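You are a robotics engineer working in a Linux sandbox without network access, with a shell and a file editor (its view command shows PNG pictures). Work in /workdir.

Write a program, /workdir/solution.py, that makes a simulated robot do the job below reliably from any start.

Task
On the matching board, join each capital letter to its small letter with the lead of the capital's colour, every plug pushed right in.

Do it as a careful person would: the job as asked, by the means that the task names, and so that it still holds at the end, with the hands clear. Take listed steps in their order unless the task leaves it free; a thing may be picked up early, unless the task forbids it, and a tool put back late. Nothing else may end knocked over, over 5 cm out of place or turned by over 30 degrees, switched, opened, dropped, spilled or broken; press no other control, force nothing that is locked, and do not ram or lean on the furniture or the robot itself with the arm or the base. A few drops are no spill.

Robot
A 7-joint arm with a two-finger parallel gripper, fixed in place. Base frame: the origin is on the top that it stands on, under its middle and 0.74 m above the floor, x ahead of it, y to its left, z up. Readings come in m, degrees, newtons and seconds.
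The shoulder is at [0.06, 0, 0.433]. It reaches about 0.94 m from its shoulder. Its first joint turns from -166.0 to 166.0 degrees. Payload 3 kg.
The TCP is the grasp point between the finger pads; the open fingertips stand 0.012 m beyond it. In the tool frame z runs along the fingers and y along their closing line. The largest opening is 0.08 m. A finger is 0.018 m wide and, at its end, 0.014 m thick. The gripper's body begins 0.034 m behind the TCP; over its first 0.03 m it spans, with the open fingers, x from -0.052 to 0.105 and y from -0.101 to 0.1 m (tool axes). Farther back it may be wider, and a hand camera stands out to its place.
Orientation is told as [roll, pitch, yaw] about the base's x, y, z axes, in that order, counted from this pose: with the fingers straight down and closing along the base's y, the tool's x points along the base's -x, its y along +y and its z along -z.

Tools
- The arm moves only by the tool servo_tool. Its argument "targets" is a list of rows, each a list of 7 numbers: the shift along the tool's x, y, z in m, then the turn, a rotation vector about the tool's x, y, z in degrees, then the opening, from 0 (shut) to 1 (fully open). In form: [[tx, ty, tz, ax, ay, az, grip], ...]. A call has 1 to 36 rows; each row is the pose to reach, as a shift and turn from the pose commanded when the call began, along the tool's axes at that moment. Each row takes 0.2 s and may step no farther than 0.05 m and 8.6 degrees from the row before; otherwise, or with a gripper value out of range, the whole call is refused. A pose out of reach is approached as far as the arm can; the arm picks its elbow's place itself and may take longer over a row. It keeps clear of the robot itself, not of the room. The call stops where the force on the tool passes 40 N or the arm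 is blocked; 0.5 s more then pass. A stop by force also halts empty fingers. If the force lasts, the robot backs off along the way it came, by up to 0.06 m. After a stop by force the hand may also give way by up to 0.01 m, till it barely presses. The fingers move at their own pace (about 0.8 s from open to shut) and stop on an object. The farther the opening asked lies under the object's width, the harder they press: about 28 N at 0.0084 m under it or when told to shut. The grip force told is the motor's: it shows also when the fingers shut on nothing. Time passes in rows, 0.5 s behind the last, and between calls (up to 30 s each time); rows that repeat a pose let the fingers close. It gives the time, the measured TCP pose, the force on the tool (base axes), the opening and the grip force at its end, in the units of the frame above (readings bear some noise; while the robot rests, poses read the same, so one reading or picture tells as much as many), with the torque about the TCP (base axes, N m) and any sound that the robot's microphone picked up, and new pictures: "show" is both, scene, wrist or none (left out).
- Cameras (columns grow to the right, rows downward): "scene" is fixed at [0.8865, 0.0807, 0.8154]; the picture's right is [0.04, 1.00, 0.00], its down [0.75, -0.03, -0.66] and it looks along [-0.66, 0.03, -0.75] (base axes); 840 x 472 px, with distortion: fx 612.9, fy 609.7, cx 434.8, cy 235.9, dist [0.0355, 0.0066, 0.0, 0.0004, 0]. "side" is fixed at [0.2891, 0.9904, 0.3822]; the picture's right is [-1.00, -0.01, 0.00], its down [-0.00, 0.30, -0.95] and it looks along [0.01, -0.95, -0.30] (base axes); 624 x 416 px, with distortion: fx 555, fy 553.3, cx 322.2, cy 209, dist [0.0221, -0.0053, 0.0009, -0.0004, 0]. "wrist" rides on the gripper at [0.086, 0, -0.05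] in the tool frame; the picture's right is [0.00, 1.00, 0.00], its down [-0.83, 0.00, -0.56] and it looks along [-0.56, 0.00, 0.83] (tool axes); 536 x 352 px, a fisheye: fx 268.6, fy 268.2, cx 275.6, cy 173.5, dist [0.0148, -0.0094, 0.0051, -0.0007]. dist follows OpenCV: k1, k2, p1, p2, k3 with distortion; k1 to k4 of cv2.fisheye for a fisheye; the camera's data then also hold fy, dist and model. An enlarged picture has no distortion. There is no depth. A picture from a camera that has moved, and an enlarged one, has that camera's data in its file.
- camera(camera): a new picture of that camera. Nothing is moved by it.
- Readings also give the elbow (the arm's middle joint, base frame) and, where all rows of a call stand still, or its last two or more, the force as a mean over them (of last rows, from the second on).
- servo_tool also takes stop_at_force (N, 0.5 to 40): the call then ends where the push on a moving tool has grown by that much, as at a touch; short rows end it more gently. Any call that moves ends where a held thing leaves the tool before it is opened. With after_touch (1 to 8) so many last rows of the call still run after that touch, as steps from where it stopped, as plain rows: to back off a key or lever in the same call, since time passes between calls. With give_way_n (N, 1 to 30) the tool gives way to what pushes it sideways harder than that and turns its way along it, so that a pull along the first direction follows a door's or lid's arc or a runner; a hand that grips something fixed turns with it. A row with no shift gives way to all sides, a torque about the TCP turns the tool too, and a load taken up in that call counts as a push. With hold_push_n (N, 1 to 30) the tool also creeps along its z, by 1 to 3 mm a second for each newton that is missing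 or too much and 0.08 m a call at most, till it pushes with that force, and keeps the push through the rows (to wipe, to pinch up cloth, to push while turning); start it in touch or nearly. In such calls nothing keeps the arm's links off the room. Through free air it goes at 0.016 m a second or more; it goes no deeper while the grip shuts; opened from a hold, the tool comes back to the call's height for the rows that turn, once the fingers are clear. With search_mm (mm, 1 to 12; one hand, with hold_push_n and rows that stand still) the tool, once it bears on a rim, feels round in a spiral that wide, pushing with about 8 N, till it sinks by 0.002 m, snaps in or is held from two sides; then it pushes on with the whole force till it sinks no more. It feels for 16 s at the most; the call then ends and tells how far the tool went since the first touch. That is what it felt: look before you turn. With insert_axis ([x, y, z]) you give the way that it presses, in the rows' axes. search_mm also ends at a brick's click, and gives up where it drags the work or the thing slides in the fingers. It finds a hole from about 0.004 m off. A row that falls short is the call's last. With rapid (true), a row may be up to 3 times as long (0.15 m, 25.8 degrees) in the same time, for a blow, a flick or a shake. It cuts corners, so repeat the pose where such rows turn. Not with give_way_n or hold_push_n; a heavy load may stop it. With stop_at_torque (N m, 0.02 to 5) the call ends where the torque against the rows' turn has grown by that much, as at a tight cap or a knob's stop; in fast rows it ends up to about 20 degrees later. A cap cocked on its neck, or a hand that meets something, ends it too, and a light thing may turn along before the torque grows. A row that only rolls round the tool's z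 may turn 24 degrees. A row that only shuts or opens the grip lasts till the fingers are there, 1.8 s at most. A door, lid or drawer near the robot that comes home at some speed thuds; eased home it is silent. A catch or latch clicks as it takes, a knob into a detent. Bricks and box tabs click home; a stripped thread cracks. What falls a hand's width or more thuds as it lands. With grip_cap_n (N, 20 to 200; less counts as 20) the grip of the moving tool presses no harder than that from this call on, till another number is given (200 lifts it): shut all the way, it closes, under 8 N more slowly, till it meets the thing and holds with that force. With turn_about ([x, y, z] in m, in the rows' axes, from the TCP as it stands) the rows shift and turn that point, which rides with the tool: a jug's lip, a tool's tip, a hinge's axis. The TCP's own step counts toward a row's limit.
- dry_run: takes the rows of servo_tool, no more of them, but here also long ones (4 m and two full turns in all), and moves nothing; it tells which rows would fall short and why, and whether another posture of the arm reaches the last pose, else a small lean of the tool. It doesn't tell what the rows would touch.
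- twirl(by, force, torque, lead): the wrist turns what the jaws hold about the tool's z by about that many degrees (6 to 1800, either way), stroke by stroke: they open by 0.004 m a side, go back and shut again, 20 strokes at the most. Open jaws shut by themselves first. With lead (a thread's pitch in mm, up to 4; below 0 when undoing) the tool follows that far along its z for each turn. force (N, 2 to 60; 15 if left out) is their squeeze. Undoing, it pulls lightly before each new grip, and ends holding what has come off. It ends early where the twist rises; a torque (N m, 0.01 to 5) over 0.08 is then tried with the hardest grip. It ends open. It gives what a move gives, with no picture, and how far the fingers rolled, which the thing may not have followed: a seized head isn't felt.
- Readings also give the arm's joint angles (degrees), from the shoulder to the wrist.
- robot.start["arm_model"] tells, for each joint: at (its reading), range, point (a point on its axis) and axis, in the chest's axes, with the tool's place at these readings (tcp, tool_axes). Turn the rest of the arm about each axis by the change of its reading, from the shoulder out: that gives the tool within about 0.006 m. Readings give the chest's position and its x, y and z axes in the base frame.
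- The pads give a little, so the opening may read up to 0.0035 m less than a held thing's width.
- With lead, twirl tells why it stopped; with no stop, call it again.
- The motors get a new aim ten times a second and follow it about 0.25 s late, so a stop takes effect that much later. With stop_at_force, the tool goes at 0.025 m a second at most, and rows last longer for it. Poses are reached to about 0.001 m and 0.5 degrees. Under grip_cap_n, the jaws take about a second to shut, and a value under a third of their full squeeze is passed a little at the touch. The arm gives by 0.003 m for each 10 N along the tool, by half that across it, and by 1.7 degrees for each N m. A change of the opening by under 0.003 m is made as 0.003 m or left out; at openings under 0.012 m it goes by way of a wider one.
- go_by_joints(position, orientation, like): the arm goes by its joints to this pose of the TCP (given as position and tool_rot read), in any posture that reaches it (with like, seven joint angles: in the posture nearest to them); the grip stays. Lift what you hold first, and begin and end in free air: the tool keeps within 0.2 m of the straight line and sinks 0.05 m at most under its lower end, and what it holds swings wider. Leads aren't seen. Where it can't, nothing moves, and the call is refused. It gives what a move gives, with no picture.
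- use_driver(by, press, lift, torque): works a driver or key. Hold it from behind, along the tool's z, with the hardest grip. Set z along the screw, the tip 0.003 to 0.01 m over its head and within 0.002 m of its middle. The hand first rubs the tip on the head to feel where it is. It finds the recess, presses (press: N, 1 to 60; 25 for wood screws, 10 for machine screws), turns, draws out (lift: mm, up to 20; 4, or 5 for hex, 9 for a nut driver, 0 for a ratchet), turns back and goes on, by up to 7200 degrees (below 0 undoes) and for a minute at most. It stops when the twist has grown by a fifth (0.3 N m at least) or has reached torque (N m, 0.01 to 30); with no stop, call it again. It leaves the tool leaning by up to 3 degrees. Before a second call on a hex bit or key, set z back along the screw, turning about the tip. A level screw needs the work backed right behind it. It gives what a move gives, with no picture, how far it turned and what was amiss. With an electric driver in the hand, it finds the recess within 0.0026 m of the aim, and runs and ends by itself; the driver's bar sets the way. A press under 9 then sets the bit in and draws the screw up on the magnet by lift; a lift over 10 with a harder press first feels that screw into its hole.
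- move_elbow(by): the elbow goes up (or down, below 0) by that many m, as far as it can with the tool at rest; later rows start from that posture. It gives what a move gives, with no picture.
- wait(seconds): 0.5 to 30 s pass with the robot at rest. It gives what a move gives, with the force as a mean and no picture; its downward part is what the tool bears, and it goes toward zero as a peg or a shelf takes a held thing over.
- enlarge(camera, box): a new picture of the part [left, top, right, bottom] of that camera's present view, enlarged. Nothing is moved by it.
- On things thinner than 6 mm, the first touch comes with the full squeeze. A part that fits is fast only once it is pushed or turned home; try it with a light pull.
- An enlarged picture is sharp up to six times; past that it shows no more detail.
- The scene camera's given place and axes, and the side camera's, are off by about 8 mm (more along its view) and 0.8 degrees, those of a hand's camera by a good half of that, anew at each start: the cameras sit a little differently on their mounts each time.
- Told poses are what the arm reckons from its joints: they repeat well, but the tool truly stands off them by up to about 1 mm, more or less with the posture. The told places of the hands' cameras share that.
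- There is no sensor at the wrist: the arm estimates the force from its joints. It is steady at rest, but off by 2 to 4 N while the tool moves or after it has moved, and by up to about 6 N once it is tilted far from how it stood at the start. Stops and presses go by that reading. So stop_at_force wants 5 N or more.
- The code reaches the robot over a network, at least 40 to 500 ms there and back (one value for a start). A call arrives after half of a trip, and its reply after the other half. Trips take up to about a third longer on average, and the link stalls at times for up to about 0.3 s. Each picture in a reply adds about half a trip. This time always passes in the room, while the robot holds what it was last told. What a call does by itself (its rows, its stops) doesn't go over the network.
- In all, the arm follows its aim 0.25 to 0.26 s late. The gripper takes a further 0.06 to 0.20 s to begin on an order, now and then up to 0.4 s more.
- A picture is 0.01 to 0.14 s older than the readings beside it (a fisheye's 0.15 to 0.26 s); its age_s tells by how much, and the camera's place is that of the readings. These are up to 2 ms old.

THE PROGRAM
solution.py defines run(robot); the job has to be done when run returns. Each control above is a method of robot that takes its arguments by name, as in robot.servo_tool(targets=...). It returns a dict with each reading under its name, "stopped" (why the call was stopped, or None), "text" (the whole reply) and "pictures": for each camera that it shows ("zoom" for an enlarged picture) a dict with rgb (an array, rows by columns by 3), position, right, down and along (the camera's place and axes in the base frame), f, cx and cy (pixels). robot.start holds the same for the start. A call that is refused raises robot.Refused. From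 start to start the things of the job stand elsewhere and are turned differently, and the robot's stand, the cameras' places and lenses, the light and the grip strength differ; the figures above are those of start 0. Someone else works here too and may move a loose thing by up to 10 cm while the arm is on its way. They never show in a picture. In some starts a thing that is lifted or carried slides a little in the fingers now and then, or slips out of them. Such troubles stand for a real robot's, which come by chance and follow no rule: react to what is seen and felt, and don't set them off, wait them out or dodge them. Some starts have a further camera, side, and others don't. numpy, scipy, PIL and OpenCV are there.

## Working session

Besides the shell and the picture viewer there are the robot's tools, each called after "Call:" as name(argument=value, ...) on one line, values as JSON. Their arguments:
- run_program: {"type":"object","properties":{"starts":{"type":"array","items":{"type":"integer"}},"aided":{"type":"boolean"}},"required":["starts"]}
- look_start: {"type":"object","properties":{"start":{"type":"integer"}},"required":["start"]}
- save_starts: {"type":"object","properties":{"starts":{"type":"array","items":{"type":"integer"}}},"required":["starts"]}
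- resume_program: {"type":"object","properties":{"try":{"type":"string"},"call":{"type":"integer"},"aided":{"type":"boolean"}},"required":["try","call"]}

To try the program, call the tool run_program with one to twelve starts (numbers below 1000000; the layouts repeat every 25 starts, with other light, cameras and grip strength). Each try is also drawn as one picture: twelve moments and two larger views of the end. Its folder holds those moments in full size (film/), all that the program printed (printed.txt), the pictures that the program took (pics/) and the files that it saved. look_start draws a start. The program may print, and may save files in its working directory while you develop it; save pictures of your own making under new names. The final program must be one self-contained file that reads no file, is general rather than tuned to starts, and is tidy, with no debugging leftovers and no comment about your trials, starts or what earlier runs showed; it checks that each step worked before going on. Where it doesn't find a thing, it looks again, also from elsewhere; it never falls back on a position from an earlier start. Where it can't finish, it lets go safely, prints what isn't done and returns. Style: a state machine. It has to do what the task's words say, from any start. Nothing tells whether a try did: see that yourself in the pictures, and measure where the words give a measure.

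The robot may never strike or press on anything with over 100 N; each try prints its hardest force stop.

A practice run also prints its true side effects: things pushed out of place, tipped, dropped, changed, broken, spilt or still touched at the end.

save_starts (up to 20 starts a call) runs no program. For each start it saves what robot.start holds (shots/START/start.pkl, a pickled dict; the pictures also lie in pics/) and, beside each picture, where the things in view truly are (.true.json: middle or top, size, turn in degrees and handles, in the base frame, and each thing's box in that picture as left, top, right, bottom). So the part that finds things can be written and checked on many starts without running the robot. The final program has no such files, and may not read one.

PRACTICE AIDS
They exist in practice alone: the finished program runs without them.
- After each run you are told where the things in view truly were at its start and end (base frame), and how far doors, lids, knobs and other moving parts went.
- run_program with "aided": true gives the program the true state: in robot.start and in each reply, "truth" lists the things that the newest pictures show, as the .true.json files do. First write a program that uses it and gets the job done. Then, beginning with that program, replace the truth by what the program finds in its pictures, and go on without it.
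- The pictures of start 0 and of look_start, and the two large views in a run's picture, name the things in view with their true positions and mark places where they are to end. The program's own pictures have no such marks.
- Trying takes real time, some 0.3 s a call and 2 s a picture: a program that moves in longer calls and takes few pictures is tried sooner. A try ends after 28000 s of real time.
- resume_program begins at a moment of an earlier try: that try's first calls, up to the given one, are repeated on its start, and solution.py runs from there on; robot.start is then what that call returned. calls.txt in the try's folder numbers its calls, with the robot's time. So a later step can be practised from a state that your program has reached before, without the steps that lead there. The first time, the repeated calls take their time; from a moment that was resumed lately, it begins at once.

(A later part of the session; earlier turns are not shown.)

```bash
cd /workdir; wc -l dev/parts/*.py; cat dev/parts/10_head.py dev/parts/20_picture.py dev/parts/30_board.py
```

```text
  139 dev/parts/10_head.py
   77 dev/parts/20_picture.py
  121 dev/parts/30_board.py
   71 dev/parts/40_print.py
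  258 dev/parts/50_plugs.py
   99 dev/parts/55_joints.py
  221 dev/parts/60_arm.py
  335 dev/parts/70_plan.py
  629 dev/parts/80_job.py
 1950 total
"""Join each capital on the matching board to its small letter with the lead of its colour.

A plug that lies on the table is gripped with the hand leaning along it, so that a quarter
turn of the hand stands it upright.  All measuring is done with the hand camera, which is
first calibrated on the board's sockets.  The capitals are plugged first, since the hand
passes low over the small letters' row on its way to them.  See class Job for the states.
"""
from collections import Counter
from dataclasses import dataclass, field, replace
from itertools import product

import cv2
import numpy as np
from scipy import ndimage
from scipy.optimize import least_squares, linear_sum_assignment
from scipy.spatial.transform import Rotation, Slerp

UP = np.array([0.0, 0.0, 1.0])

# The robot.
TOOL_DOWN = np.diag([-1.0, 1.0, -1.0])
SHOULDER = np.array([0.06, 0.0, 0.433])
WRIST = 0.207               # behind the TCP
LINK_RADIUS = 0.05
WIDEST = 0.08
STAND_MIDDLE, STAND_HALF = np.array([-0.025, 0.047, 0.0]), np.array([0.175, 0.177, 0.10])
TRAVEL_HEIGHT = 0.26

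# The board, in its own axes: u along the rows, v toward the capitals, origin on its face.
LETTERS = 'ABCD'
BOARD_MIDDLE = np.array([0.0, 0.002])
BOARD_HALF = np.array([0.14, 0.085])
BOARD_HEIGHT = 0.04
COLUMNS = np.array([-1.5, -0.5, 0.5, 1.5]) * 0.066
ROW_V = 0.024
SOCKETS = np.array([[u, v, 0.0] for v in (ROW_V, -ROW_V) for u in COLUMNS])
DISC_RADIUS = 0.008
TILE_V = 0.041
TILE_HALF = np.array([0.031, 0.037])

# A plug, measured back from its shoulder (where the pin leaves the barrel).
PIN = 0.014
BARREL = 0.028
RELIEF = 0.010
PLUG_RADIUS = 0.006
FACE_RADIUS = 0.0053        # the barrel's ends are chamfered
PIN_RADIUS = 0.00175
CORD_RADIUS = 0.002
TETHER = 0.265              # from a socket to its lead's free plug, lying with the cord drawn out
TAUT = 0.29                 # from the top of a seated plug to the hand, with the cord nearly straight

# The grasp that can take a plug to its socket.
PICK_LEAN = 50.0            # the most that the hand can lean with its fingers on the table
GRIP_ANGLE = 54.0           # the best angle between the fingers and a line across the plug
LEAST_ANGLES = (44.5, 36.0)     # the least that leaves the hand room, at the capitals and at the small letters
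GRIP_BACK = 0.0235
CORNER = np.array([0.009, 0.0, 0.012])      # of the fingers, lowest while they hold a plug upright
HOME = 0.002                # a plug that has not snapped in stands out by more than this

HANG_HEIGHT = 0.52          # of the TCP, for a lead to hang clear of the board
HOVER = 0.07                # of the pin over its socket, for the first look
PROBES = (0.0, -0.002, 0.002, -0.0035, 0.001)   # where the hole is felt for, toward the hand
MOST_TRIES = 8              # at one plug


# ----------------------------------------------------------------------------- geometry

def unit(v):
    return np.asarray(v, float) / np.maximum(np.linalg.norm(v, axis=-1, keepdims=True), 1e-12)


def heading(degrees, dip=0.0):
    """The unit vector with this compass angle that points down by dip degrees."""
    a, d = np.radians(degrees), np.radians(dip)
    return np.array([np.cos(a) * np.cos(d), np.sin(a) * np.cos(d), -np.sin(d)])


def azimuth(v):
    return np.degrees(np.arctan2(v[1], v[0]))


def wrap(degrees):
    return (degrees + 180.0) % 360.0 - 180.0


def turned(rotvec):
    return Rotation.from_rotvec(rotvec).as_matrix()


def level(p, z=0.0):
    return np.array([p[0], p[1], z])


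def square(middle, half):
    return middle + half * np.array([[-1, -1, 0], [-1, 1, 0], [1, -1, 0], [1, 1, 0]])


def box_gap(points, middle, half):
    """How far points lie outside an upright box (below 0 inside)."""
    over = np.abs(points - middle) - half
    return np.linalg.norm(np.maximum(over, 0), axis=-1) + np.minimum(over.max(-1), 0)


def segment_gap(points, start, end):
    """How far points lie from a straight piece."""
    way = end - start
    part = np.clip((points - start) @ way / max(way @ way, 1e-12), 0.0, 1.0)
    return np.linalg.norm(points - start - part[..., None] * way, axis=-1)


def stand_gap(points):
    """How far points lie from the robot's base plate and the column on it."""
    return np.minimum(box_gap(points, STAND_MIDDLE, STAND_HALF) - 0.004, segment_gap(points, level(SHOULDER), SHOULDER) - 0.085)


@dataclass
class Frame:
    place: np.ndarray
    axes: np.ndarray

    def at(self, local):
        return self.place + np.asarray(local) @ self.axes.T

    def local(self, points):
        return (np.asarray(points) - self.place) @ self.axes

    def shifted(self, way):
        return replace(self, place=self.place + way)

    def near(self, other, distance, degrees):
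        angle = np.degrees(Rotation.from_matrix(self.axes.T @ other.axes).magnitude())
        return np.linalg.norm(self.place - other.place) < distance and angle < degrees

    def nudged(self, change):
        return replace(self, place=self.place + change[:3], axes=turned(change[3:6]) @ self.axes)


EYE = Frame(np.array([0.086, 0.0, -0.05]), Rotation.from_euler('zy', [90.0, -34.22], degrees=True).as_matrix())


# ----------------------------------------------------------------------------- pictures

class Picture:
    """An enlarged (pinhole) picture; mount is the camera's error on the hand."""

    def __init__(self, data, mount):
        self.rgb = np.asarray(data['rgb'], np.float32)
        self.f, self.centre = data['f'], np.array([data['cx'], data['cy']])
        self.told_place = np.array(data['position'], float)
        axes = np.column_stack([data['right'], data['down'], data['along']])
        self.told_axes = Rotation.from_matrix(axes).as_matrix()
        self.masks = {}
        self.remount(mount)

    def remount(self, mount):
        self.place = self.told_place + self.told_axes @ mount[:3]
        self.axes = self.told_axes @ turned(mount[3:])

    def project(self, points):
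        local = (np.asarray(points) - self.place) @ self.axes
        return self.centre + self.f * local[..., :2] / np.maximum(local[..., 2:], 1e-4)

    def shows(self, points, border=2):
        pixels = self.project(points)
        return np.all((pixels > border) & (pixels < np.array(self.rgb.shape[1::-1]) - 1 - border), -1)

    def ray(self, pixel):
        return unit(self.axes @ np.append((pixel - self.centre) / self.f, 1.0))

    def on_level(self, pixels, z):
        """Where the rays through these pixels come down to the height z."""
        rays = np.column_stack([(pixels - self.centre) / self.f, np.ones(len(pixels))]) @ self.axes.T
        return self.place + rays * ((z - self.place[2]) / np.minimum(rays[:, 2], -1e-3))[:, None]

    def pixel_size(self, point):
        return max((point - self.place) @ self.axes[:, 2], 0.02) / self.f

    def sample(self, points, image=None):
        """The picture's values at a 2-D array of points in space."""
        return pick(self.rgb if image is None else image, self.project(points))


def pick(image, pixels):
    pixels = pixels.astype(np.float32)
    return cv2.remap(image, pixels[..., 0], pixels[..., 1], cv2.INTER_LINEAR, borderMode=cv2.BORDER_REPLICATE)


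class Grid:
    """A level raster in the base frame: rows run along x, columns along y."""

    def __init__(self, low, high, step):
        self.low, self.step = np.array(low[:2], float), step
        self.x, self.y = np.meshgrid(np.arange(low[0], high[0], step), np.arange(low[1], high[1], step),
                                     indexing='ij')

    def points(self, z):
        return np.stack([self.x, self.y, np.full_like(self.x, z)], -1)

    def point(self, row, column, z=0.0):
        return np.array([self.x[row, column], self.y[row, column], z])

    def read(self, image, points, outside=0.0):
        cells = (np.asarray(points)[..., :2].reshape(-1, 2) - self.low) / self.step
        values = ndimage.map_coordinates(image, cells.T, order=1, cval=outside, output=np.float32)
        return values.reshape(np.shape(points)[:-1])


def chroma(rgb):
    """Colour without brightness, as two numbers; dark pixels are drawn toward grey."""
    r, g, b = np.moveaxis(rgb, -1, 0)
    return np.stack([r - g, (r + g - 2 * b) * 0.577], -1) / (r + g + b + 25.0)[..., None]


def shifted(image, cells):
    return cv2.warpAffine(image, np.float32([[1, 0, -cells[1]], [0, 1, -cells[0]]]), image.shape[1::-1])


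# ----------------------------------------------------------------------------- the board

class Board(Frame):
    def socket(self, index):
        return self.at(SOCKETS[index])

    def gap(self, points):
        """How far points lie outside the board's outline, seen from above."""
        return box_gap(self.local(points)[..., :2], BOARD_MIDDLE, BOARD_HALF)

    def face(self, picture, middle, half, step):
        """A part of the print, upright and to scale."""
        u, v = np.meshgrid(np.arange(-half[0], half[0] + step / 2, step), np.arange(half[1], -half[1] - step / 2, -step))
        return picture.sample(self.at(np.stack([middle[0] + u, middle[1] + v, 0 * u], -1)))


def spot_board(picture):
    """The board's rough place: a row of four vivid tiles beside a row of white ones."""
    grid = Grid((0.05, -0.8), (0.75, 0.8), 0.004)
    points = grid.points(BOARD_HEIGHT)
    seen = picture.shows(points)
    rgb = picture.sample(points)
    colour = chroma(rgb)
    light = rgb.sum(-1)
    warm = seen & (colour[..., 1] > 0.12)
    if warm.sum() < 500:
        return None
    wood = np.median(colour[warm], axis=0)
    along = np.clip(colour @ wood / (wood @ wood), 0.0, 1.15)
    vivid = np.clip(np.linalg.norm(colour - along[..., None] * wood, axis=-1) / 0.1, 0, 1) * seen
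    white = np.clip(1.6 - 2 * along, 0, 1) * (1 - vivid) * (light > 0.9 * np.median(light[warm])) * seen
    vivid, white = (cv2.GaussianBlur(m.astype(np.float32), (0, 0), 3.0) for m in (vivid, white))
    best = (0.0, None)
    for yaw in range(0, 360, 3):
        u, v = heading(yaw)[:2] / grid.step, heading(yaw + 90)[:2] / grid.step
        tiles = np.array([shifted(vivid, c * u + 0.04 * v) for c in COLUMNS])
        paper = np.array([shifted(white, c * u - 0.04 * v) for c in COLUMNS])
        score = (tiles.min(0) + tiles.mean(0)) * (paper.min(0) + paper.mean(0)) / 4
        row, column = np.unravel_index(score.argmax(), score.shape)
        if score[row, column] > best[0]:
            best = (score[row, column], Board(grid.point(row, column, BOARD_HEIGHT), turned(np.radians(yaw) * UP)))
    return best[1] if best[0] > 0.12 else None


def find_disc(picture, board, index, reach):
    """The middle of a socket's dark disc, in the board's axes, or None if it isn't plain to see."""
    middle = SOCKETS[index][:2].copy()
    if not picture.shows(board.socket(index)):
        return None
    step = 0.0004
    value = board.face(picture, middle, [reach + 0.012] * 2, step).max(-1)
    radius = np.hypot(*np.meshgrid(*[np.arange(-29, 30) * step] * 2))
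    ring = ((radius > 0.0035) & (radius < 0.0072)).astype(np.float32)
    around = ((radius > 0.009) & (radius < 0.0115)).astype(np.float32)
    match = cv2.matchTemplate(np.log(value + 20), around / around.sum() - ring / ring.sum(), cv2.TM_CCORR)
    row, column = np.unravel_index(match.argmax(), match.shape)
    if match[row, column] < 0.2:
        return None
    middle += np.array([column - (match.shape[1] - 1) / 2, (match.shape[0] - 1) / 2 - row]) * step
    angles = np.radians(np.arange(0, 360, 5))
    spokes = np.column_stack([np.cos(angles), np.sin(angles)])
    radii = np.arange(-0.003, 0.00301, 0.0001) + DISC_RADIUS
    for _ in range(2):
        flat = middle + spokes[:, None] * radii[:, None]
        points = board.at(np.concatenate([flat, 0 * flat[..., :1]], -1))
        profile = picture.sample(points).max(-1)
        dark, light = np.median(profile[:, :12], axis=1), np.median(profile[:, -12:], axis=1)
        share = np.clip((profile - dark[:, None]) / np.maximum(light - dark, 1)[:, None], 0, 1)
        edge = radii[-1] + 0.00005 - share.sum(1) * 0.0001
        usable = (light > 1.3 * dark + 5) & (dark < 1.3 * np.percentile(dark, 30) + 10) & picture.shows(points).all(1)
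        terms = np.column_stack([spokes, np.ones(len(spokes))])
        good = usable
        for limit in (0.0012, 0.0006, 0.0004, 0.0003):
            if good.sum() < 0.55 * len(spokes):
                return None
            circle = np.linalg.lstsq(terms[good], edge[good], rcond=None)[0]
            good = usable & (np.abs(terms @ circle - edge) < limit)
        middle += circle[:2]
    return np.append(middle, 0.0) if abs(circle[2] - DISC_RADIUS) < 0.001 else None


def sight_sockets(picture, board, indices, reach):
    """(picture, socket, pixel) for each of these sockets that the picture shows."""
    found = [(i, find_disc(picture, board, i, reach)) for i in indices]
    return [(picture, i, picture.project(board.at(disc))) for i, disc in found if disc is not None]


def sighting_errors(sightings, board):
    """How far, in mm across the view, the sockets are seen from where this board has them."""
    return np.array([(picture.project(board.socket(i)) - pixel) * picture.pixel_size(board.socket(i)) * 1000
                     for picture, i, pixel in sightings])


def fit_board(sightings, board, slack=0.01):
    """The board's pose that fits the sightings best; it may move by about slack."""
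    def errors(change):
        moved = board.nudged(change)
        tipped = moved.axes[:2, 2] / 0.01
        lifted = (moved.place[2] - BOARD_HEIGHT) / 0.002
        return np.concatenate([sighting_errors(sightings, moved).ravel() / 0.1, tipped, [lifted],
                               change[:2] / slack, [change[5] * 0.1 / slack]])

    return board.nudged(least_squares(errors, np.zeros(6), loss='soft_l1', f_scale=2.0, x_scale=0.001).x)


def calibrate(sightings, board):
    """The hand camera's error on its mount, and the board's pose, from views on all sides."""
    pictures = {picture for picture, _, _ in sightings}

    def errors(x):
        for picture in pictures:
            picture.remount(x[6:])
        moved = board.nudged(x[:6])
        return np.concatenate([sighting_errors(sightings, moved).ravel() / 0.3, x[6:9] / 0.006, x[9:] / 0.012,
                               [(moved.place[2] - BOARD_HEIGHT) / 0.002]])

    x = least_squares(errors, np.zeros(12), loss='soft_l1', f_scale=2.0, x_scale=0.001).x
    errors(x)
    return x[6:], board.nudged(x[:6])
```

```bash
cd /workdir; cat dev/parts/40_print.py dev/parts/50_plugs.py
```

```text
# ----------------------------------------------------------------------------- letters and colours

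def glyph(ink):
    """A letter's largest blot, cut to its outline and scaled to a square, as a unit vector."""
    count, labels, stats, _ = cv2.connectedComponentsWithStats(ink.astype(np.uint8))
    if count < 2:
        return np.zeros(24 * 24)
    biggest = 1 + stats[1:, cv2.CC_STAT_AREA].argmax()
    left, top, width, height = stats[biggest, :4]
    blot = (labels[top:top + height, left:left + width] == biggest).astype(np.float32)
    scaled = cv2.GaussianBlur(cv2.resize(blot, (24, 24), interpolation=cv2.INTER_AREA), (0, 0), 1.2).ravel()
    return unit(scaled - scaled.mean())


def model_glyph(letter):
    canvas = np.zeros((160, 160), np.uint8)
    cv2.putText(canvas, letter, (30, 120), cv2.FONT_HERSHEY_SIMPLEX, 4, 1, 15)
    return glyph(canvas)


def read_row(pictures, board, sockets, letters):
    """The socket, among those of one row, that each of the letters is printed beside."""
    likeness = np.zeros((len(letters), len(sockets)))
    for picture in pictures:
        for k, index in enumerate(sockets):
            middle = SOCKETS[index][:2] + [0.0, np.sign(SOCKETS[index][1]) * 0.028]
            patch = board.face(picture, middle, [0.019, 0.0185], 0.0005)
            border = np.concatenate([patch[:, :3], patch[:, -3:]], 1).reshape(-1, 3)
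            contrast = np.linalg.norm(patch - np.median(border, axis=0), axis=-1)
            seen = glyph(contrast > 0.5 * np.percentile(contrast, 95))
            likeness[:, k] += [seen @ model_glyph(letter) for letter in letters]
    return [sockets[k] for k in linear_sum_assignment(-likeness)[1]]


class Palette:
    """The capitals' colours, by which the leads are told from each other and from the table."""

    def __init__(self, pictures, board, capitals):
        patches = [[board.face(picture, SOCKETS[index][:2] + [side, 0.0], [0.004, 0.006], 0.001)
                    for picture in pictures for side in (-0.018, 0.018)] for index in capitals]
        self.colours = np.median(chroma(np.array(patches)).reshape(len(capitals), -1, 2), axis=1)
        self.wood = np.median([wood_colour(picture) for picture in pictures], axis=0)

    def share(self, rgb, lead):
        """From 0 to 1: how much each pixel has this lead's colour rather than any other."""
        own = self.colours[lead]
        others = np.vstack([np.delete(self.colours, lead, 0), self.wood, [0.0, 0.0], [0.0, 0.0]])
        toward = (own - others) / ((own - others) ** 2).sum(1, keepdims=True)
        glare = np.clip((rgb.sum(-1) - rgb.max(-1) - rgb.min(-1) - 225.0) / 30.0, 0.0, 1.0)     # bleaches a colour
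        progress = ((1.0 + 0.6 * glare[..., None]) * chroma(rgb) @ toward.T - (others * toward).sum(1)).min(-1)
        return np.clip(2.0 * progress - 0.4, 0.0, 1.0).astype(np.float32)

    def tiles_fit(self, picture, board, capitals):
        """Whether the picture shows the capitals' tiles where this board has them."""
        shares = []
        for lead, index in enumerate(capitals):
            corners = board.at([[SOCKETS[index][0] + u, v, 0.0] for u in (-0.021, 0.021) for v in (0.016, 0.066)])
            shares += list(self.share(picture.sample(corners[None])[0], lead)[picture.shows(corners)])
        return len(shares) >= 3 and np.mean(np.array(shares) > 0.4) > 0.65

    def mask(self, picture, lead):
        if lead not in picture.masks:
            picture.masks[lead] = self.share(cv2.GaussianBlur(picture.rgb, (0, 0), 0.7), lead)
        return picture.masks[lead]


def wood_colour(picture):
    colour = chroma(picture.rgb[::4, ::4]).reshape(-1, 2)
    warm = (colour[:, 1] > 0.09) & (colour[:, 1] < 0.27) & (colour[:, 0] > 0.0)
    return np.median(colour[warm], axis=0) if warm.sum() > 100 else np.array([0.07, 0.14])

# ----------------------------------------------------------------------------- plugs

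@dataclass
class Plug:
    lead: int
    middle: np.ndarray      # of the barrel
    axis: np.ndarray        # toward the pin

    def at(self, back):
        """The point on the axis that lies this far behind the shoulder."""
        return self.middle + np.multiply.outer(BARREL / 2 - np.asarray(back), self.axis)

    @property
    def tip(self):
        return self.at(-PIN)

    @property
    def dip(self):
        return np.degrees(np.arcsin(-self.axis[2]))

    def nudged(self, change):
        return Plug(self.lead, self.middle + change[:3], unit(self.axis + np.cross(change[3:6], self.axis)))

    def seen_from(self, pose):
        return Plug(self.lead, pose.local(self.middle), self.axis @ pose.axes)

    def carried_by(self, pose):
        return Plug(self.lead, pose.at(self.middle), pose.axes @ self.axis)


def stencil():
    """Rows of (back, across, weight): where a plug shows its colour, and where it doesn't."""
    along = np.linspace(0.002, BARREL - 0.002, 7)
    groups = [(along, (-0.0038, 0.0, 0.0038), 0.75), (along, (-0.0085, 0.0085), -0.45),
              ((-0.0035, -0.007), (-0.003, 0.0, 0.003), -0.4),
              (BARREL + np.array([0.003, 0.007, 0.012]), (-0.001, 0.001), 0.25),
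              (BARREL + np.array([0.005, 0.009]), (-0.006, 0.006), -0.2)]
    return np.array([(back, across, weight / len(backs) / len(acrosses))
                     for backs, acrosses, weight in groups for back in backs for across in acrosses])


STENCIL = stencil()


def likeness(picture, mask, middles, axes):
    """From 0 to 1: how much the mask looks like a plug at each of these poses."""
    across = np.cross(axes, middles - picture.place)
    across /= np.linalg.norm(across, axis=1, keepdims=True)
    points = (middles[:, None] + axes[:, None] * (BARREL / 2 - STENCIL[:, :1]) + across[:, None] * STENCIL[:, 1:2])
    values = np.concatenate([picture.sample(points[k:k + 20000], mask) for k in range(0, len(points), 20000)])
    return values @ STENCIL[:, 2] * picture.shows(middles)


def spot_plugs(picture, mask, lead, board, tile):
    """The plugs that one picture shows, taken to lie flat on the table or the board, best first."""
    size = picture.place[2] / picture.f
    core = cv2.blur(mask, (max(int(0.007 / size), 1),) * 2)
    stride = max(int(0.0015 / size), 1)
    pixels = np.argwhere(core[::stride, ::stride] > 0.45)[:, ::-1] * stride
    raised = picture.on_level(pixels, BOARD_HEIGHT + PLUG_RADIUS)
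    seeds = np.where(board.gap(raised)[:, None] < 0, raised, picture.on_level(pixels, PLUG_RADIUS))
    off_tile = np.abs(board.local(picture.on_level(pixels, BOARD_HEIGHT))[:, :2] - tile) > TILE_HALF
    seeds = seeds[off_tile.any(1) & (np.abs(board.gap(seeds)) > 0.002)]
    if not len(seeds):
        return []
    turns = np.array([heading(angle) for angle in range(0, 360, 12)])
    middles, axes = np.repeat(seeds, len(turns), 0), np.tile(turns, (len(seeds), 1))
    scores = likeness(picture, mask, middles, axes)
    found = []
    while len(found) < 4 and scores.max() > 0.4:
        best = scores.argmax()
        found.append(Plug(lead, middles[best], axes[best]))
        scores[segment_gap(middles, *found[-1].at([-0.005, BARREL + RELIEF])) < 0.0075] = 0.0
    return found


def outline(plug, picture, swell=0.0):
    """Points on the plug's outline as the picture has it, and the way out of the plug at each."""
    across = unit(np.cross(plug.axis, plug.middle - picture.place))
    near = np.cross(plug.axis, across)
    reach = (picture.place - plug.middle) @ near
    backs = np.concatenate([np.linspace(0.0015, BARREL - 0.0015, 14), BARREL + np.array([0.003, 0.005, 0.007])])
    radii = np.where(backs < BARREL, PLUG_RADIUS, 0.004 - 0.125 * (backs - BARREL)) + swell
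    points, normals = [], []
    for side in (-1, 1):
        lean = np.clip(radii[:, None] / reach, -0.9, 0.9)
        points.append(plug.at(backs) + radii[:, None] * (side * across * np.sqrt(1 - lean ** 2) + near * lean))
        normals.append(np.tile(side * across, (len(backs), 1)))
    shares = np.array([-0.8, -0.65, -0.5, 0.5, 0.65, 0.8])[:, None]
    behind = np.sign((plug.at(0.0) - picture.place) @ plug.axis)
    points.append(plug.at(-swell) + 0.0054 * (shares * across + behind * np.sqrt(1 - shares ** 2) * near))
    normals.append(np.tile(plug.axis, (len(shares), 1)))
    return np.concatenate(points), np.concatenate(normals)


def edges_near(picture, mask, points, normals, reach):
    """Where the mask ends, nearest to each point along its normal: pixels, their normals, and which were found."""
    steps = np.linspace(-reach, reach, 41)
    probes = points[:, None] + normals[:, None] * steps[:, None]
    profile = picture.sample(probes, mask) - 0.5
    falls = (profile[:, :-1] > 0) & (profile[:, 1:] <= 0)
    k = np.where(falls, np.abs(steps[:-1]), np.inf).argmin(1)
    rows = np.arange(len(points))
    part = profile[rows, k] / np.maximum(profile[rows, k] - profile[rows, k + 1], 1e-6)
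    pixels = picture.project(points + normals * (steps[k] + part * (steps[1] - steps[0]))[:, None])
    out = picture.project(points + 0.001 * normals) - picture.project(points)
    return pixels, out / np.linalg.norm(out, axis=1, keepdims=True), falls.any(1) & picture.shows(points)


def fit_plug(plug, views, reaches=(0.004, 0.002, 0.001), doubt=lambda plug: []):
    """The pose whose outline fits the (picture, mask) views best, and the share of the outline that is met.

    doubt(plug) gives further errors, in standard deviations, for what the views leave open.
    """
    start, x = plug, np.zeros(7)
    for reach in reaches:
        edges = [edges_near(picture, mask, *outline(start.nudged(x), picture, x[6]), reach) for picture, mask in views]

        def misses(x):
            moved = start.nudged(x)
            return np.concatenate([((picture.project(outline(moved, picture, x[6])[0]) - pixels) * out).sum(1)
                                   * np.where(found, picture.pixel_size(start.middle), 0.0)
                                   for (picture, _), (pixels, out, found) in zip(views, edges)])

        def errors(x):
            scaled = misses(x) / (0.15 * reach)
            return np.concatenate([scaled / (1 + (scaled / 2) ** 2) ** 0.35, x[:3] / 0.02, x[3:6] / 0.5,
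                                   [x[6] / 0.0002], doubt(start.nudged(x))])

        x = least_squares(errors, x, x_scale=[0.001] * 3 + [0.05] * 3 + [0.001], max_nfev=12, ftol=1e-3).x
    found = np.concatenate([found for _, _, found in edges])
    return start.nudged(x), np.mean(found & (np.abs(misses(x)) < 0.0005))


def locate_plugs(views, lead, board, tile):
    """The lead's plugs that all these (picture, mask) views show, in space, plainest first."""
    found = []
    for picture, mask in views:
        for flat in spot_plugs(picture, mask, lead, board, tile):
            sight = unit(flat.middle - picture.place)
            if any(np.linalg.norm(np.cross(plug.middle - picture.place, sight)) < 0.006 for _, plug in found):
                continue
            side = unit(np.cross(flat.axis, sight))
            tries = [(flat.middle + sight * (z - flat.middle[2]) / sight[2], heading(azimuth(flat.axis), dip))
                     for z in np.arange(0.004, 0.09, 0.003) for dip in range(-30, 61, 10)]
            middles, axes = np.array(tries).transpose(1, 0, 2)
            axes = axes - np.outer(axes @ side, side)
            axes /= np.linalg.norm(axes, axis=1, keepdims=True)
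            scores = np.mean([likeness(p, m, middles, axes) for p, m in views], axis=0)
            best = (scores - 0.05 * np.abs(axes[:, 2]) - 1.5 * middles[:, 2]).argmax()
            plug, met = fit_plug(Plug(lead, middles[best], axes[best]), views)
            score = min(likeness(p, m, plug.middle[None], plug.axis[None])[0] for p, m in views)
            if met > 0.4 and score > 0.4 and plug.middle[2] > 0.0:
                found.append((score + met, plug))
    return [plug for _, plug in sorted(found, key=lambda entry: -entry[0])]


def rim(back, size, offsets, side=1):
    """Points on the near (or far) half of a ring round the plug: back, across, toward the eye, and their normal."""
    return np.array([(back, sign * off, side * np.sqrt(size ** 2 - off ** 2), 1.0, 0.0) for off in offsets for sign in (-1, 1)])


def flanks(backs, sizes):
    return np.array([(back, sign * size, 0.0, 0.0, sign) for back, size in zip(backs, sizes) for sign in (-1, 1)])


NEAR_RIM, FAR_RIM = (rim(0.0, FACE_RADIUS, np.linspace(0.0023, 0.0046, 8), side) for side in (1, -1))
RIM_AT_PIN, PIN_FOOT = (rim(0.0, size, np.linspace(0.0002, 0.0014, 4)) for size in (FACE_RADIUS, PIN_RADIUS))
BACK_RIM = rim(BARREL, FACE_RADIUS, [*np.linspace(0.0003, 0.0042, 6), *np.linspace(0.0045, 0.0049, 4)])
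FLANKS = flanks([*np.linspace(0.0015, 0.009, 7), 0.031, 0.033, 0.035], [PLUG_RADIUS] * 7 + [0.0036, 0.0034, 0.0031])


def find_held(guess, hand, view):
    """The plug between the fingers, near where it was last known to be; or None.

    It pivots toward the camera or away, which shows only in the bow of its rims and in its size.
    So each pivot is tried, with the slide, offset and distance that suit the picture's edges best.
    """
    picture, mask = view
    side, eye = hand.axes[:, 1], picture.place
    depth = np.cross(side, guess.axis)
    middles = np.array([guess.middle + slide * guess.axis + off * side
                        for slide in np.arange(-0.012, 0.0121, 0.0005) for off in np.arange(-0.003, 0.0031, 0.0005)])
    scores = likeness(picture, mask, middles, np.tile(guess.axis, (len(middles), 1)))
    if scores.max() < 0.5:
        return None
    start = middles[scores > scores.max() - 0.03].mean(0) + BARREL / 2 * guess.axis
    smooth = np.sqrt(cv2.GaussianBlur(picture.rgb, (0, 0), 0.7))
    slide, offset, distance, pivot, skew = range(5)

    def poses(x):
        shoulders = start + x[:, [slide]] * guess.axis + x[:, [offset]] * side
        axes = unit(guess.axis + np.tan(x[:, [pivot]]) * depth + x[:, [skew]] * side)
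        return shoulders + x[:, [distance]] * unit(shoulders - eye), axes

    def edge(shoulders, axes, rows):
        across = unit(np.cross(axes, shoulders - eye))
        points = shoulders[:, None] + rows[:, :3] @ np.stack([-axes, across, np.cross(axes, across)], 1)
        out = 0.00008 * rows[:, 3:] @ np.stack([axes, across], 1)
        return np.sqrt(np.linalg.norm(picture.sample(points + out, smooth) - picture.sample(points - out, smooth), axis=-1))

    def front(*pose):
        facing = ((eye - pose[0]) * pose[1]).sum(1, keepdims=True) > 0
        return (np.maximum(edge(*pose, NEAR_RIM), facing * edge(*pose, FAR_RIM)).mean(1)
                + 0.5 * np.where(facing, edge(*pose, PIN_FOOT), edge(*pose, RIM_AT_PIN)).mean(1))

    def body(*pose):
        strayed = (pose[0] - GRIP_BACK * pose[1] - guess.at(GRIP_BACK)) @ depth
        return edge(*pose, FLANKS).mean(1) + 0.9 * edge(*pose, BACK_RIM).mean(1) - 0.1 * np.log1p((strayed / 0.001) ** 2)

    x = np.zeros((101, 5))
    x[:, pivot] = np.linspace(-0.5, 0.5, len(x))
    for score, part, span, count in ((front, slide, 0.003, 61), (body, offset, 0.0008, 17), (body, distance, 0.012, 49),
                                     (body, skew, 0.04, 21), (body, offset, 0.0003, 13), (front, slide, 0.0001, 11),
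                                     (body, distance, 0.003, 31), (body, skew, 0.008, 9), (body, offset, 0.0001, 7),
                                     (body, distance, 0.0004, 9)):
        tries = np.repeat(x[:, None], count, 1)
        tries[:, :, part] += np.linspace(-span, span, count)
        x = tries[np.arange(len(x)), score(*poses(tries.reshape(-1, 5))).reshape(len(x), count).argmax(1)]
    shoulders, axes = poses(x)
    best = ndimage.gaussian_filter1d(front(shoulders, axes) + body(shoulders, axes), 0.8).argmax()
    return Plug(guess.lead, shoulders[best] - BARREL / 2 * axes[best], axes[best])


def standing_height(board, index, view):
    """How far the shoulder of the plug in a socket stands over the board; None if no plug is seen to stand there.

    It is told by where the barrel ends and its sleeve begins, as the foot may stand on a tile of its own colour.
    """
    picture, mask = view
    up, foot = board.axes[:, 2], board.socket(index)
    across = unit(np.cross(up, picture.place - foot))
    step, sight = 0.00025, unit(picture.place - foot - BARREL * up)
    heights, offsets = np.arange(0.008, 0.06, step), np.arange(-32, 33) * step
    strip = picture.sample(foot + heights[:, None, None] * up + offsets[:, None] * across, mask)
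    past = heights[:, None] - BARREL - 0.0025 * abs(sight @ up) / np.linalg.norm(np.cross(sight, up))
    best = 0.0, None
    for height, offset in product(np.arange(-0.002, PIN, step), np.arange(-6, 7) * step):
        over, out = past - height, offsets - offset
        below, above = (over < 0) & (over > -0.007), (over > 0) & (over < 0.007)
        sides = [(side * out > 0.0043) & (side * out < 0.0055) for side in (-1, 1)]
        filled = min(strip[part].mean() for part in (below & sides[0], below & sides[1], above & (np.abs(out) < 0.002)))
        best = max(best, (filled - min(strip[above & side].mean() for side in sides), height), key=lambda entry: entry[0])
    return best[1] if best[0] > 0.3 else None


def cord_under(board, index, picture, masks):
    """Whether a cord shows in the gap under a plug that stands out of its socket."""
    points = board.socket(index) + lattice(*[np.arange(-0.004, 0.0041, 0.0005)] * 2, CORD_RADIUS)[None]
    return max(picture.sample(points, mask).mean() for mask in masks) > 0.2


def is_empty(board, index, view):
    """Whether a socket's disc is plain to see, with nothing of the lead's colour in its middle."""
    picture, mask = view
    points = board.socket(index) + lattice(*[np.arange(-0.003, 0.0031, 0.001)] * 2, 0.0)[None]
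    return picture.sample(points, mask).mean() < 0.3 and find_disc(picture, board, index, 0.004) is not None
```

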